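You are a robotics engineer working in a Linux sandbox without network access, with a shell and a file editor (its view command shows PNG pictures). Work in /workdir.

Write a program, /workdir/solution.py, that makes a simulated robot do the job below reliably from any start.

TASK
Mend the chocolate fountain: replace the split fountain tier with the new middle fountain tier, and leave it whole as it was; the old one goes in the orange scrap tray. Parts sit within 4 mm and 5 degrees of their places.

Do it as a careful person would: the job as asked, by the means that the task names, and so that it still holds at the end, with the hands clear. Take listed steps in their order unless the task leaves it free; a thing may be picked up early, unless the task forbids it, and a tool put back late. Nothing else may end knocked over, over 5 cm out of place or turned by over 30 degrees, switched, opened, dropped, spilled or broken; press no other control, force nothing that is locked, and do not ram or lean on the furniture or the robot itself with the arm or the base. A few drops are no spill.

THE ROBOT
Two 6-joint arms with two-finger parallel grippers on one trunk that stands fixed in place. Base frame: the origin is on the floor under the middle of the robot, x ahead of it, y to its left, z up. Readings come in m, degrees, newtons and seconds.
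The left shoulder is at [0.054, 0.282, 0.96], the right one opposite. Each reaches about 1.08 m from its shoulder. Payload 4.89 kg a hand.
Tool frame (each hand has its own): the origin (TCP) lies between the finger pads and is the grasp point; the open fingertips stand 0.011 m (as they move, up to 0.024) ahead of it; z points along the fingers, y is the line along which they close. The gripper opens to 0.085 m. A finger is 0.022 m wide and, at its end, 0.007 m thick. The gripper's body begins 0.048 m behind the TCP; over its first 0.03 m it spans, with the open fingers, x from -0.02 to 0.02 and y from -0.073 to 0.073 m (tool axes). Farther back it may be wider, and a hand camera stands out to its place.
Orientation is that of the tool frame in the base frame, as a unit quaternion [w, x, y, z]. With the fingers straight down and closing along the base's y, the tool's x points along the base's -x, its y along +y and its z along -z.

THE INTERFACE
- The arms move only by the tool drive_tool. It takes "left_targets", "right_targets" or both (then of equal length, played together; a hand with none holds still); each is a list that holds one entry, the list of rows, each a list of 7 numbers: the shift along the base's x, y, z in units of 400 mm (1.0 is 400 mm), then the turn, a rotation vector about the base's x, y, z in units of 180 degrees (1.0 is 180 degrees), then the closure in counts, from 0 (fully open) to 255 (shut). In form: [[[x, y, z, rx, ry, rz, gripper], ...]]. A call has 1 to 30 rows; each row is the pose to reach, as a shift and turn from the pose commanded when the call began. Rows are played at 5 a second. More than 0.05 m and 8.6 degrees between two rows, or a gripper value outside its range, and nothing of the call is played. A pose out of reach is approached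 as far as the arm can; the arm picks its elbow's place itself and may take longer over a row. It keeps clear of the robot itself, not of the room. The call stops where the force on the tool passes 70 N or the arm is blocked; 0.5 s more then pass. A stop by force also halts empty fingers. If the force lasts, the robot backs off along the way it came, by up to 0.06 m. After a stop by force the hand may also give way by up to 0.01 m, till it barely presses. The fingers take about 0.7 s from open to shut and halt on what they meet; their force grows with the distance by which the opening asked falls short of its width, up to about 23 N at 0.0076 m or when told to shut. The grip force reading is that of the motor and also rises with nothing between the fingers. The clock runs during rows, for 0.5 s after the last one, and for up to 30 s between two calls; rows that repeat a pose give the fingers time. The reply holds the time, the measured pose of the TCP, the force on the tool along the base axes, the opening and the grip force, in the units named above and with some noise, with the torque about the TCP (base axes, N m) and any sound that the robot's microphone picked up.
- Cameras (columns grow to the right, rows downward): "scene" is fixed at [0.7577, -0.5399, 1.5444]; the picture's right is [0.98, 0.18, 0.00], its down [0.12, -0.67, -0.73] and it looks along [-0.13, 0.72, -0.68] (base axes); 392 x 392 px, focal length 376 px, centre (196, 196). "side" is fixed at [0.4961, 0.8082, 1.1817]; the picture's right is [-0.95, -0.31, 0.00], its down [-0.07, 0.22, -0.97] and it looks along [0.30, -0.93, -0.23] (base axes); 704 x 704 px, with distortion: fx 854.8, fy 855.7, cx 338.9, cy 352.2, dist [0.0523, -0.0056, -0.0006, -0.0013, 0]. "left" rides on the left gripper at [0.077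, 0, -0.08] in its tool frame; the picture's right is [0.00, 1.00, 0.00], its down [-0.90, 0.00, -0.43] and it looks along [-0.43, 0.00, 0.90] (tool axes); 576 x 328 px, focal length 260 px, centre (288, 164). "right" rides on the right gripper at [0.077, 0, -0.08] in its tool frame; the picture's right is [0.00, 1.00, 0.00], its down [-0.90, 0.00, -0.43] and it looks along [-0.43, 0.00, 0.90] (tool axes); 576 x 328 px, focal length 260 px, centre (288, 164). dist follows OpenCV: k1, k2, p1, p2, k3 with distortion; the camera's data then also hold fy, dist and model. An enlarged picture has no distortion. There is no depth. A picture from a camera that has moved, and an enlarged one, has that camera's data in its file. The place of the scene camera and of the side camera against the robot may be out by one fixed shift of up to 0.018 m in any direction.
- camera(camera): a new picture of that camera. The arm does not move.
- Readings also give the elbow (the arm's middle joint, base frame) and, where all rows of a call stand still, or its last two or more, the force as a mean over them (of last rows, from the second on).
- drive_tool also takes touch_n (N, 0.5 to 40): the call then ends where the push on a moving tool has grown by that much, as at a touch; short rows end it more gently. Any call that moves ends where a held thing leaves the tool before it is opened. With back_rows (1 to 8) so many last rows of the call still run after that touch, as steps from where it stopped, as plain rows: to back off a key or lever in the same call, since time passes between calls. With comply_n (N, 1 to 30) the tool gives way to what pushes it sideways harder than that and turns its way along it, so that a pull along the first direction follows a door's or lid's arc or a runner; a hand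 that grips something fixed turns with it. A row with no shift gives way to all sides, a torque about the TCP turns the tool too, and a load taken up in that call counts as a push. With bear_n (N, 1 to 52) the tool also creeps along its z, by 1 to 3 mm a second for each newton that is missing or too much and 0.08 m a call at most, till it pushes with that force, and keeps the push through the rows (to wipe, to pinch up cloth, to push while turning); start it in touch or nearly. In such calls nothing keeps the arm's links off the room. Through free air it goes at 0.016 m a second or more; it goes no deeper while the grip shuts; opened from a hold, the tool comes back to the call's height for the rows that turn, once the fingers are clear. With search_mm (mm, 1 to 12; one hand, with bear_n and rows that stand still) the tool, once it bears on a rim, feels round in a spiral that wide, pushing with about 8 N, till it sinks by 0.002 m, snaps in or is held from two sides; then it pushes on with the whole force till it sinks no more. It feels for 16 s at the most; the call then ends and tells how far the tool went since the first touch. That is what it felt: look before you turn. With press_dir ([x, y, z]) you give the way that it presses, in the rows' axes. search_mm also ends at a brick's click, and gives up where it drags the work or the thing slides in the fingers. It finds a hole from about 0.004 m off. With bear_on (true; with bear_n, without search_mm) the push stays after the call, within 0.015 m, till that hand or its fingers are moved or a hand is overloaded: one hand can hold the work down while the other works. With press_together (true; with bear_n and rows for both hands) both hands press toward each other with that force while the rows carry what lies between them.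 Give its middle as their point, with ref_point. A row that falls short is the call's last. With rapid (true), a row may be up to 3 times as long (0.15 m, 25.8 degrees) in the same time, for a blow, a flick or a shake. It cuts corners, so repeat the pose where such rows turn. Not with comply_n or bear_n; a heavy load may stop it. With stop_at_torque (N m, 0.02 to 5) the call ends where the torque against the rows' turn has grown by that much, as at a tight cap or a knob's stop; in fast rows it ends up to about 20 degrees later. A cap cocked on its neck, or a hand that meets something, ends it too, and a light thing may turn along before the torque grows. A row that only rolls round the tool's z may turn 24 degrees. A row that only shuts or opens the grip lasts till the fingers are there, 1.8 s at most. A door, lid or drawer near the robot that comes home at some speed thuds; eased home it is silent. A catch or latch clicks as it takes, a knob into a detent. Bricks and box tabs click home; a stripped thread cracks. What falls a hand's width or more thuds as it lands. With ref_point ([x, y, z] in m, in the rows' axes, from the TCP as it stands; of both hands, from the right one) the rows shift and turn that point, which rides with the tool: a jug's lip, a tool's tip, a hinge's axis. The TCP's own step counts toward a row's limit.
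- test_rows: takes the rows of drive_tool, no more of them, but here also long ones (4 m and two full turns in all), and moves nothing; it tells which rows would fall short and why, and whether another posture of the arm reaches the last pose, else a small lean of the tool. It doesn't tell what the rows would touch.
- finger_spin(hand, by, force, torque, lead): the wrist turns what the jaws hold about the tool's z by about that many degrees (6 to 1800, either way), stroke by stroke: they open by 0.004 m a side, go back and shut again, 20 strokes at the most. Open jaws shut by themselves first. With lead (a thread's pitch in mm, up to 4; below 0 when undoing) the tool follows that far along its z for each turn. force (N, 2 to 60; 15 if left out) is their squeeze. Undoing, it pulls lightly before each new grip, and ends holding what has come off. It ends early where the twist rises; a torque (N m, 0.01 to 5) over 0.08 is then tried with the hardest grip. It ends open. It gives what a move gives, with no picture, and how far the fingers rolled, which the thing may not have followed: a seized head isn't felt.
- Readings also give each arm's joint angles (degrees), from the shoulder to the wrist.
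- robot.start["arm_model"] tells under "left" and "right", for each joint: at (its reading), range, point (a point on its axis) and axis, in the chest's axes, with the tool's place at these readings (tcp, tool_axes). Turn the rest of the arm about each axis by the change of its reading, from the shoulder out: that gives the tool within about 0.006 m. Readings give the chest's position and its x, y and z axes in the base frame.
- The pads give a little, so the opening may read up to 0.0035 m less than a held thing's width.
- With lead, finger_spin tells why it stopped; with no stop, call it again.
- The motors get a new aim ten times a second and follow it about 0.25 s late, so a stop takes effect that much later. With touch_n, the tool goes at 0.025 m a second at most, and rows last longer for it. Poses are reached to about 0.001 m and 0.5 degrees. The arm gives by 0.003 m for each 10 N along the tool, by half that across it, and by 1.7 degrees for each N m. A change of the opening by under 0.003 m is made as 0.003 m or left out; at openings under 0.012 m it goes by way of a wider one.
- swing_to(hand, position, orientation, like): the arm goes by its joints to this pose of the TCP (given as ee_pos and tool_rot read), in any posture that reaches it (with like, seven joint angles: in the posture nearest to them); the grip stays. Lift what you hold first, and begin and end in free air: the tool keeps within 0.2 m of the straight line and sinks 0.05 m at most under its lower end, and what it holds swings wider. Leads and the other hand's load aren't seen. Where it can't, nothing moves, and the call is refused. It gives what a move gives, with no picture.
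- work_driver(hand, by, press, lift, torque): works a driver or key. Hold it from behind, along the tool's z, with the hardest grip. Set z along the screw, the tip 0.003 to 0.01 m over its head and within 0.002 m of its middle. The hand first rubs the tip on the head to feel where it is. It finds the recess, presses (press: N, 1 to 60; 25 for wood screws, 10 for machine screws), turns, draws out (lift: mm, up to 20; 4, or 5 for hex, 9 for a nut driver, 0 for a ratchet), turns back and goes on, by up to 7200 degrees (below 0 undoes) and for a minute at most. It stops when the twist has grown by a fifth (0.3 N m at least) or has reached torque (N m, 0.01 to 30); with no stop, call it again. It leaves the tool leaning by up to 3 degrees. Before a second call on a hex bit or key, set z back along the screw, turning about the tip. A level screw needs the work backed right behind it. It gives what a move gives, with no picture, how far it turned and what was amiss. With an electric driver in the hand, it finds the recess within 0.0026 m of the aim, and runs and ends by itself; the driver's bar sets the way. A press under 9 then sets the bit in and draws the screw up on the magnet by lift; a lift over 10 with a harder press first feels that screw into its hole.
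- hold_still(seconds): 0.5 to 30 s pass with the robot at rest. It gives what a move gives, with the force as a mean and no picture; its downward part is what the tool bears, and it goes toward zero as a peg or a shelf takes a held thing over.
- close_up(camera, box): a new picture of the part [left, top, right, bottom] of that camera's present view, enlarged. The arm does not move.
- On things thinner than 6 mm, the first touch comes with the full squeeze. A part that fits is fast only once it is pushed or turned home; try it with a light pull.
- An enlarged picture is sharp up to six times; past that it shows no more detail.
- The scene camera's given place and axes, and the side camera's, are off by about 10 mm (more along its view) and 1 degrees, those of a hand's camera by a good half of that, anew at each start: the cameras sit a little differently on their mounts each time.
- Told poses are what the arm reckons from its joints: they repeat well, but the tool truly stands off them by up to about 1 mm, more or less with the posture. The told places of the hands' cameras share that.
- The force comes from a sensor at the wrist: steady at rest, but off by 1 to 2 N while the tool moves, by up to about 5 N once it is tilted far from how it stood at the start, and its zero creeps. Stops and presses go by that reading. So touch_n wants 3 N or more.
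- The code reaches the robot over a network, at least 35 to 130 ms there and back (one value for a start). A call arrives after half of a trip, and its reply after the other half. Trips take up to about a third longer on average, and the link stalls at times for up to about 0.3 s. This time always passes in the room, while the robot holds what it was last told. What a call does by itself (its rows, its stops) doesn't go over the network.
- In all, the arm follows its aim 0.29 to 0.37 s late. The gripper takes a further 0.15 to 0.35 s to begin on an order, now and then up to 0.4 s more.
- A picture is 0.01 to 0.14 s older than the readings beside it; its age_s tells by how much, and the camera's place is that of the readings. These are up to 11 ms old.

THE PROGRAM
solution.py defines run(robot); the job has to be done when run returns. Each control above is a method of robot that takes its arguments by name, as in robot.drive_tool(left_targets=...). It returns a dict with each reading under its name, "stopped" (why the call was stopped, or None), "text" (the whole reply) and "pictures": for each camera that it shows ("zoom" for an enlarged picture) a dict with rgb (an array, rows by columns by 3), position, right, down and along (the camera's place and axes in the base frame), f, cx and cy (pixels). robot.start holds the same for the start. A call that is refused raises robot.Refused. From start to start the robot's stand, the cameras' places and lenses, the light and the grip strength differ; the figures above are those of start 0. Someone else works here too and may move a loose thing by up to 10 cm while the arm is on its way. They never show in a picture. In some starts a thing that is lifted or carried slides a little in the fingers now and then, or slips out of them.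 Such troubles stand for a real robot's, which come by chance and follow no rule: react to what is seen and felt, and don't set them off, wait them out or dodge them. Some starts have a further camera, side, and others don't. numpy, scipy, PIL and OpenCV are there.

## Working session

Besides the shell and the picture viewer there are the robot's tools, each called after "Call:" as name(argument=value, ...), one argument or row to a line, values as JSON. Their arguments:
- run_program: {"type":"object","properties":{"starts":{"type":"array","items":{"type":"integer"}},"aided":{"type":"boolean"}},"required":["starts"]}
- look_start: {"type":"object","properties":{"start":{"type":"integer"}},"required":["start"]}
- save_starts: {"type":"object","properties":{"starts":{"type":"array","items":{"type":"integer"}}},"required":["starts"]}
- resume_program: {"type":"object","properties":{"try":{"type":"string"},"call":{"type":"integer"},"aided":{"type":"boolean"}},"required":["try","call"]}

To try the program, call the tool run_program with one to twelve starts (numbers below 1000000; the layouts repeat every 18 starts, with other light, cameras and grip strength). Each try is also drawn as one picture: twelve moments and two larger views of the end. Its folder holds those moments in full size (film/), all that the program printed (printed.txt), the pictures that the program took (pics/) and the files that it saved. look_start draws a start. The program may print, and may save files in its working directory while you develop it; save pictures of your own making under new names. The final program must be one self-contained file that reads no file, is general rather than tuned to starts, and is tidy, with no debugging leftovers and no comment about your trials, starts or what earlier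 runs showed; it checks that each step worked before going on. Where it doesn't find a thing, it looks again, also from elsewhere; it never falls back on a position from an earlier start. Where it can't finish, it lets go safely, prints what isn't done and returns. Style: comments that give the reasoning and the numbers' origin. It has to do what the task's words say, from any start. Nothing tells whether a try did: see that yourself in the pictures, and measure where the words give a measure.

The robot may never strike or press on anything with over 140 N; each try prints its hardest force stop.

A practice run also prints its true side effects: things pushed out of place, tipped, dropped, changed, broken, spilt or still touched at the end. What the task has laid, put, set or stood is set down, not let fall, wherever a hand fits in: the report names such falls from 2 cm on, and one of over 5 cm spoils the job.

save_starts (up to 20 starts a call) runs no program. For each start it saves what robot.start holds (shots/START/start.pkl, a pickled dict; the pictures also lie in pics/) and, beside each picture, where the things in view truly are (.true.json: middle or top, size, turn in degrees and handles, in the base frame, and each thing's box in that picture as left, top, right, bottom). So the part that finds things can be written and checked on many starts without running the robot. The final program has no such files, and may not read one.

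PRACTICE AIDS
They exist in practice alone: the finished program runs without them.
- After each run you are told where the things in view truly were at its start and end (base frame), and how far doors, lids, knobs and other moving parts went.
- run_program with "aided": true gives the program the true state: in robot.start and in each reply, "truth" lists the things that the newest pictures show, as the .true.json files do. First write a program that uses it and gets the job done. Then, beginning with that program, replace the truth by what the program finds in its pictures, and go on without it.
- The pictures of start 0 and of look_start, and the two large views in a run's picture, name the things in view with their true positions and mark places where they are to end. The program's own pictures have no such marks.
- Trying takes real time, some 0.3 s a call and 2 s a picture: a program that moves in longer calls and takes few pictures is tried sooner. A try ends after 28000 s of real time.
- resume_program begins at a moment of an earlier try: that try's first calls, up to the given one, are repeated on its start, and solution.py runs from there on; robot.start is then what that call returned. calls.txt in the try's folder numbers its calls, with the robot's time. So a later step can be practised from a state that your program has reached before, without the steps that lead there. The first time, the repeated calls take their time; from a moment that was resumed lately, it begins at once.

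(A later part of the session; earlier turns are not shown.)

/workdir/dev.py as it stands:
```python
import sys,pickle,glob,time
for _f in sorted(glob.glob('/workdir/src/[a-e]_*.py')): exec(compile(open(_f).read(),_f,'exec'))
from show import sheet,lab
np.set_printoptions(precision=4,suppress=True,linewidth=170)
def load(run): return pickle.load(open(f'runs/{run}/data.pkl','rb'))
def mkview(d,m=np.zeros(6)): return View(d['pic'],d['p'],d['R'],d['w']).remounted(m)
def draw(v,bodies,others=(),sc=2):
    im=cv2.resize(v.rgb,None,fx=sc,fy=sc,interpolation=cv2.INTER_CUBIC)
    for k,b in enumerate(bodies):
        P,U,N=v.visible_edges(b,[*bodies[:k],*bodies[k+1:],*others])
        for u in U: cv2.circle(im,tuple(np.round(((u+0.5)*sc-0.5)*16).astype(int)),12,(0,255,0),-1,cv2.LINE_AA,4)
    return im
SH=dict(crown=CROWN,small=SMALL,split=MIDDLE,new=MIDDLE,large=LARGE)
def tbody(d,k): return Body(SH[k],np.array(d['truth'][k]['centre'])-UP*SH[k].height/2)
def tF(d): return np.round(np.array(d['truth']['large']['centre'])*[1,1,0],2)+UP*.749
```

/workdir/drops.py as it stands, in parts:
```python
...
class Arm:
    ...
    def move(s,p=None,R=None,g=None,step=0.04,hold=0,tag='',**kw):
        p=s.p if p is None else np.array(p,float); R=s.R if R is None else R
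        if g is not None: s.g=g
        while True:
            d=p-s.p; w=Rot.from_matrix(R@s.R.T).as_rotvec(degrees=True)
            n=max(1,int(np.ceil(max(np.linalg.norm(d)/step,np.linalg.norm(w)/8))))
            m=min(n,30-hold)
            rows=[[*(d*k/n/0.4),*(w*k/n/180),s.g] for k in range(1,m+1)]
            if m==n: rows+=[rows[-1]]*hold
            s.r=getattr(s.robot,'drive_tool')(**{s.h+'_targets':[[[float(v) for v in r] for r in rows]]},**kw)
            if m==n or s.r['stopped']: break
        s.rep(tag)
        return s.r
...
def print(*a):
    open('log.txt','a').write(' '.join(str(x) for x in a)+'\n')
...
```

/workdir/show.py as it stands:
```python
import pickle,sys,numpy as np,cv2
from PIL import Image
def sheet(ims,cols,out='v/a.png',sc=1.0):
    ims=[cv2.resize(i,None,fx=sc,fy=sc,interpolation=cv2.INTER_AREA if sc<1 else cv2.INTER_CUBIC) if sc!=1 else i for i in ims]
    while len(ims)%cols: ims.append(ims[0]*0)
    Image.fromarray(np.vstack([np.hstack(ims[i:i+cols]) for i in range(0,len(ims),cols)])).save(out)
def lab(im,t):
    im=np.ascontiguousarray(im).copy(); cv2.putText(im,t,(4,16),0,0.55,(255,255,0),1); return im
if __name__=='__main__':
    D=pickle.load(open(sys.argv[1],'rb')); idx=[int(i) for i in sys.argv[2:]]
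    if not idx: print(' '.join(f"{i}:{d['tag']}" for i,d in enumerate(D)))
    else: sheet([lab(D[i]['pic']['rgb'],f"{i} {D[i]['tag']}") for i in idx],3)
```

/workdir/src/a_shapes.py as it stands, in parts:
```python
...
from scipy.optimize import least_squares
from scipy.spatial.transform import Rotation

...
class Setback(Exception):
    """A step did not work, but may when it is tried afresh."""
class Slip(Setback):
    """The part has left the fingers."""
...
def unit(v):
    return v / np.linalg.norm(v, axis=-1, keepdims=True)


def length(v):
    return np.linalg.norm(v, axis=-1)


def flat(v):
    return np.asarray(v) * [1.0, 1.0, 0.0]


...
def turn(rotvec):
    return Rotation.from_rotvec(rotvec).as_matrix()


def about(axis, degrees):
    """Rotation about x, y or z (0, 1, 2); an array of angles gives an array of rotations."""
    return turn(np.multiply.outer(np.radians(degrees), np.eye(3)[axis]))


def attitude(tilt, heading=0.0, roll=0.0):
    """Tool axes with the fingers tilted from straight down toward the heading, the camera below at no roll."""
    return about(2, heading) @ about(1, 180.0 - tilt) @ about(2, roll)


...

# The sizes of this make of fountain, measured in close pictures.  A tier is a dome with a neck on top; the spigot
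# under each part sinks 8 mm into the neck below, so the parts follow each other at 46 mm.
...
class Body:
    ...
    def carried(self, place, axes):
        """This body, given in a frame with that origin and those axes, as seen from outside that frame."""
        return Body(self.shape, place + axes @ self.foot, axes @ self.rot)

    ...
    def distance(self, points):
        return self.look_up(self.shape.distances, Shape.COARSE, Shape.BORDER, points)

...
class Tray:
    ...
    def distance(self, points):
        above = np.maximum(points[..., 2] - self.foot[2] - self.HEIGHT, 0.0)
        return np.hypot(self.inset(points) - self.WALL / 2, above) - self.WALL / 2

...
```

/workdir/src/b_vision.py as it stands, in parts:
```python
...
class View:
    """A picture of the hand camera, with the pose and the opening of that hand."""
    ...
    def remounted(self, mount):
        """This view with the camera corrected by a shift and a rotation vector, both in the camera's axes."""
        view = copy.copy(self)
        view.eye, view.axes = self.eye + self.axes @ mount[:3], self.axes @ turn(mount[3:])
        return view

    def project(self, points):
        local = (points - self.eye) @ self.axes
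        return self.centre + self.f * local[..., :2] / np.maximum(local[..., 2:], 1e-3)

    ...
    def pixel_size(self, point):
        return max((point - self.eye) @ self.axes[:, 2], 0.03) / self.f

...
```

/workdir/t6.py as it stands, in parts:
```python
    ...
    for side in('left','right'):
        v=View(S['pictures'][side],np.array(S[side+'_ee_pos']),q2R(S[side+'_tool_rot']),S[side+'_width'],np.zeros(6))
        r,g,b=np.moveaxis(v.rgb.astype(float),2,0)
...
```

View /workdir/v/a.png

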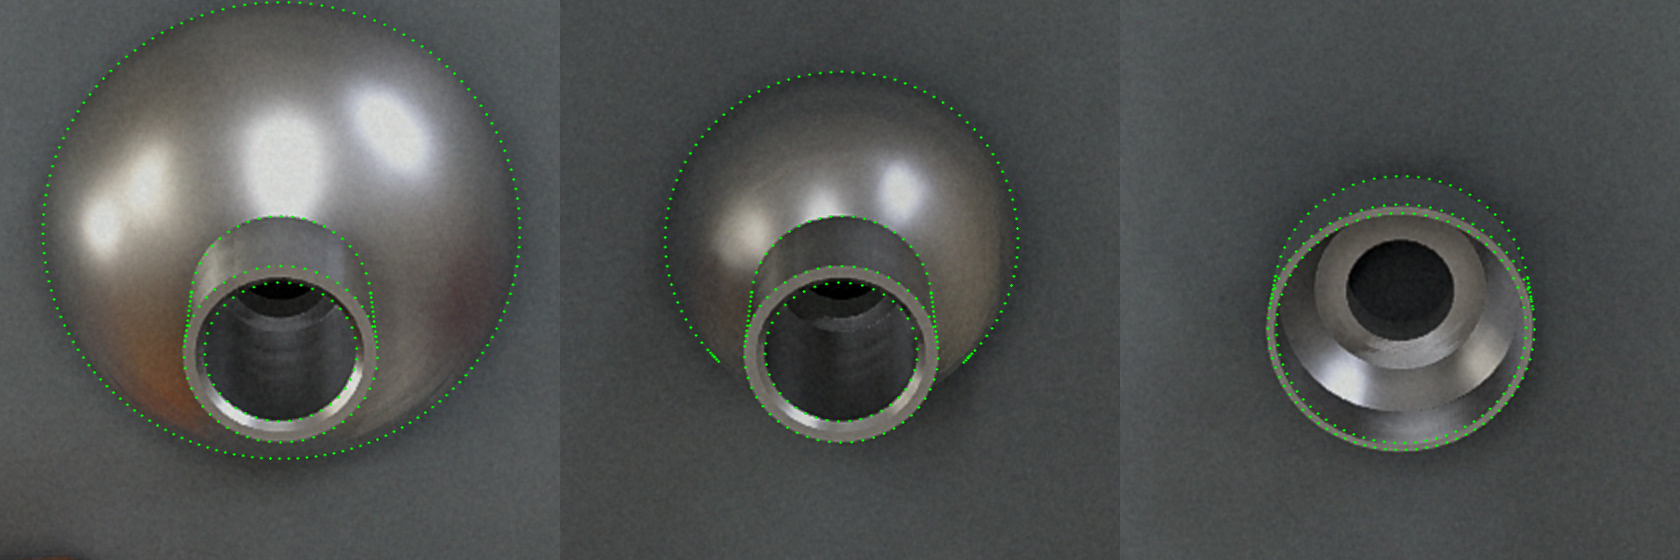

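```bash
cd /workdir && cat > src/c_arm.py <<'EOF'
# ---------------------------------------------------------------- the arm

OPEN = 0.085  # the gripper's full opening
ROW_SHIFT, ROW_TURN = 0.045, 8.0  # just inside the limits of a row, 0.05 m and 8.6 degrees


def hand_spheres(opening):
    """Spheres (x, y, z, radius) in the tool frame that cover the fingers, the gripper, its camera and the flange."""
    tip = 0.0245 - 0.0135 * ((opening - 0.02) / 0.065) ** 2  # the tips run on an arc, 11 to 24 mm ahead of the TCP
    half = opening / 2
    quarter = [(0.007, half + 0.0035, tip - 0.004, 0.005), (0.006, half + 0.006, tip - 0.018, 0.007),
               (0.0, half + 0.012, tip - 0.036, 0.014), (0.0, half + 0.012, -0.05, 0.02), (0.0, 0.025, -0.068, 0.022)]
    fingers = [np.multiply(sphere, (x, y, 1, 1)) for sphere in quarter for x in (1, -1) for y in (1, -1)]
    camera = [(0.077, 0.015, -0.09, 0.022), (0.077, -0.015, -0.09, 0.022), (0.048, 0.0, -0.1, 0.022)]
    stem = [(0.0, 0.0, z, radius) for z, radius in ((-0.115, 0.042), (-0.155, 0.045), (-0.2, 0.05), (-0.242, 0.058))]
    return np.unique(np.vstack([fingers, camera, stem]), axis=0)


def gap(points, obstacles, floor):
    """The distance from each point to the nearest obstacle, or down to the floor level."""
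    return np.min([points[..., 2] - floor, *(obstacle.distance(points) for obstacle in obstacles)], axis=0)


def transform(points, places, attitudes):
    return places[..., None, :] + points @ np.swapaxes(attitudes, -1, -2)


class Arm:
    """One arm: its last reading, the part that it holds (in tool axes) and how its camera truly sits."""

    def __init__(self, robot, side):
        self.robot, self.side = robot, side
        self.closure, self.held, self.width, self.mount = 0, None, OPEN, np.zeros(6)
        self.read(robot.start)
        # The links' sizes: the arm swings in an upright plane about its root, and the wrist stands off that plane.
        model = robot.start["arm_model"][side]
        root, shoulder, _, elbow, first, second, _ = np.array(model["point"])
        across, fingers = np.array(model["axis"][1]), np.array(model["tool_axes"][2])
        self.root = robot.start["chest position"] + root @ np.array(robot.start["chest axes"])
        self.hand_length = (model["tcp"] - second) @ fingers
        wrist = model["tcp"] - self.hand_length * fingers
        self.standoff, self.links = (wrist - root) @ across, (length(second - wrist), (first - second) @ across)
        self.span = sum(length(np.cross(link, across)) for link in (elbow - shoulder, first - elbow))

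    def read(self, reply):
        w, x, y, z = reply[self.side + "_tool_rot"]
        self.tcp, self.tool = np.array(reply[self.side + "_ee_pos"]), Rotation.from_quat([x, y, z, w]).as_matrix()
        self.opening = reply[self.side + "_width"]
        if self.held is not None and self.opening < self.width - 0.005:
            self.held = None
            raise Slip("it slipped out of the fingers")

    @property
    def load(self):
        """The held part in the base frame."""
        return self.held.carried(self.tcp, self.tool)

    def heading(self, point):
        """The heading (degrees) in which the arm's plane lies when its wrist is at the point."""
        away = flat(point - self.root)
        return np.degrees(np.arctan2(away[..., 1], away[..., 0])
                          - np.arcsin(np.clip(self.standoff / length(away), -1.0, 1.0)))

    def posture(self, places, attitudes):
        """For tool poses: the two wrist joints, the reach to spare, and the wrist's bend and roll (degrees)."""
        fingers = attitudes[..., 2]
        wrist = places - self.hand_length * fingers
        across = about(2, self.heading(wrist).ravel())[:, :, 1].reshape(wrist.shape)
        link = unit(np.cross(across, fingers) + 1e-9)
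        second = wrist + self.links[0] * link
        joints = np.stack([second, second + self.links[1] * across], axis=-2)
        spare = self.span - length(np.cross(second - self.root, across))
        bend = np.arcsin(np.clip(np.sum(across * fingers, axis=-1), -1.0, 1.0))
        roll = np.arctan2(np.sum(link * attitudes[..., 1], axis=-1), np.sum(link * attitudes[..., 0], axis=-1))
        return joints, spare, np.degrees(bend), np.degrees(roll)

    def clearance(self, places, attitudes, opening, obstacles, floor):
        """For tool poses, how near the hand or the wrist comes to an obstacle or to the floor level."""
        spheres = hand_spheres(opening)
        hand = gap(transform(spheres[:, :3], places, attitudes), obstacles, floor) - spheres[:, 3]
        wrist = gap(self.posture(places, attitudes)[0], obstacles, floor) - 0.06  # a wrist joint's radius
        return np.minimum(hand.min(axis=-1), wrist.min(axis=-1))

    def play(self, places, attitudes, **options):
        """Pass through the poses; True if a touch or a force ended that early."""
        for first in range(0, len(places), 20):  # twenty rows turn by less than half a turn
            shifts = (places[first:first + 20] - self.tcp) / 0.4
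            turns = Rotation.from_matrix(attitudes[first:first + 20] @ self.tool.T).as_rotvec() / np.pi
            rows = np.c_[shifts, turns, np.full(len(shifts), self.closure)].tolist()
            # The last row comes twice, so that the arm is at rest when it is read and when it takes a picture.
            reply = self.robot.drive_tool(**{self.side + "_targets": [rows + rows[-1:]]}, **options)
            self.read(reply)
            if reply["stopped"]:
                return True
        return False

    def turning(self, place, attitude, shares):
        """Attitudes at those shares of the way to a pose, turning the way round that winds the wrist less."""
        short = Rotation.from_matrix(attitude @ self.tool.T).as_rotvec()
        ways = [turn(np.outer(shares, whole)) @ self.tool for whole in (short, short - 2 * np.pi * unit(short + 1e-9))]
        places = self.tcp + np.outer(shares, place - self.tcp)
        rolls = np.unwrap(np.r_[self.posture(self.tcp, self.tool)[3], self.posture(places, ways[0])[3]], period=360)
        return ways[0] if np.abs(rolls).max() < 175 else ways[1]  # the last joint's range

    def follow(self, places, attitudes, step=ROW_SHIFT, **options):
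        """Follow a path from the present pose in even rows; True if a touch or a force ended that early."""
        places = np.vstack([self.tcp, places])
        turns = Rotation.from_matrix(np.concatenate([self.tool[None], attitudes]))
        between = (turns[1:] * turns[:-1].inv()).as_rotvec()
        rows = length(np.diff(places, axis=0)) / step, np.degrees(length(between)) / ROW_TURN
        passed = np.r_[0.0, np.cumsum(np.maximum(*rows) + 1e-9)]
        marks = np.linspace(0.0, passed[-1], int(np.ceil(passed[-1])) + 1)[1:]
        return self.play(np.stack([np.interp(marks, passed, column) for column in places.T], axis=1),
                         Slerp(passed, turns)(marks).as_matrix(), **options)

    def go(self, place, attitude=None):
        """Straight to a pose through free air."""
        self.follow([place], [self.tool if attitude is None else attitude])
        self.check_arrival(place)

    def check_arrival(self, place):
        if length(self.tcp - place) > 0.005:
            raise Setback("the arm did not get where it was sent")

    def feel(self, place, force, attitude=None):
        """Slowly straight to a pose; True if it touched something with that force on the way."""
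        return self.follow([place], [self.tool if attitude is None else attitude], step=0.005, touch_n=force)

    def set_opening(self, opening):
        self.closure = int(round(255 * (1 - opening / OPEN)))
        self.play(self.tcp[None], self.tool[None])

    def let_go(self):
        self.held = None
        self.set_opening(OPEN)

    def view(self, reply, name):
        view = View(reply["pictures"][name], self.tcp, self.tool, self.opening).remounted(self.mount)
        self.read(reply)
        return view

    def look(self):
        return self.view(self.robot.camera(camera=self.side), self.side)

    def look_closer(self, view, point, half):
        """An enlarged picture of what lies within half of the point, in the hand's present view."""
        middle, half = np.clip(view.project(point), 0, view.size), half / view.pixel_size(point)
        box = np.r_[np.maximum(middle - half, 0), np.minimum(middle + half, view.size)]
        return self.view(self.robot.close_up(camera=self.side, box=[int(edge) for edge in box]), "zoom")


EOF
sed -i 's/from scipy.spatial.transform import Rotation$/from scipy.spatial.transform import Rotation, Slerp/' src/a_shapes.py
cat > t10.py <<'EOF'
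from dev import *
class R: start=pickle.load(open('shots/1/start.pkl','rb'))
for side in('right','left'):
    a=Arm(R,side); print(a.root,a.hand_length,a.standoff,a.links,a.span,a.posture(a.tcp,a.tool),R.start[side+'_joint angles'])
D=load('006_start1')
for i in (2,4,6,8,10,13,37,45,27):
    d=D[i]; j,s,b,r=a.posture(d['p'],d['R']); print(d['tag'],round(s,3),round(b,1),round(r,1),d['J'],round(a.heading(d['p']-a.hand_length*d['R'][:,2]),1))
print(attitude(30,-8,10)-Rotation.from_euler('z',-8,degrees=True).as_matrix()@Rotation.from_euler('y',-30,degrees=True).as_matrix()@np.diag([-1,1,-1])@about(2,10))
EOF
python3 t10.py
```

```text
[ 0.0601 -0.42    0.9598] 0.24207621999999998 0.13404179843143457 (np.float64(0.10002454124611744), np.float64(-0.1269348)) 0.8169583552393862 (array([[ 0.4102, -0.2448,  1.4501],
       [ 0.4247, -0.3709,  1.4501]]), np.float64(0.20402031080169958), np.float64(-0.01285903429297654), np.float64(-6.328503245352155)) [6.6, -2.5, 0.0, 82.9, 80.5, 90.0, 6.3]
[0.0601 0.42   0.9598] 0.24202772000000006 -0.13402930513084318 (np.float64(0.10003517932748682), np.float64(0.12705869)) 0.817114905553098 (array([[0.3343, 0.2183, 1.503 ],
       [0.3632, 0.342 , 1.503 ]]), np.float64(0.1902466023895385), np.float64(-0.11158289296633488), np.float64(13.158336919930086)) [13.2, -8.0, 0.0, 79.8, 71.8, 89.9, 13.2]
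cal_z 0.173 1.8 4.5 [12.9, 21.1, 0.0, 76.1, 122.1, 91.8, 4.4] -12.9
cal_z 0.174 2.0 -65.6 [12.9, 21.1, 0.0, 76.3, 122.5, 92.0, -65.6] -13.0
cal_z 0.173 1.9 74.4 [13.0, 21.2, 0.0, 76.1, 122.0, 91.9, 74.4] -12.9
cal_z 0.249 43.9 42.5 [33.0, 29.9, 0.0, 92.0, 159.6, 134.0, 42.6] -33.0
cal_z 0.384 -31.3 -26.1 [-4.8, 15.3, 0.0, 116.1, 179.0, 58.5, -26.1] 4.8
at_crown 0.164 2.0 3.9 [12.4, 35.8, 0.0, 73.9, 139.6, 92.0, 3.9] -12.4
low_split 0.034 -0.5 -0.4 [30.4, 76.4, 0.0, 33.3, 154.4, 89.5, -0.4] -30.3
at_new 0.216 17.5 18.2 [32.8, 54.6, 0.0, 85.3, 182.1, 107.5, 18.2] -32.8
low_small 0.326 -19.0 -19.7 [-19.6, 44.1, 0.0, 106.1, 192.4, 71.0, -19.7] 19.6
[[0. 0. 0.]
 [0. 0. 0.]
 [0. 0. 0.]]
```

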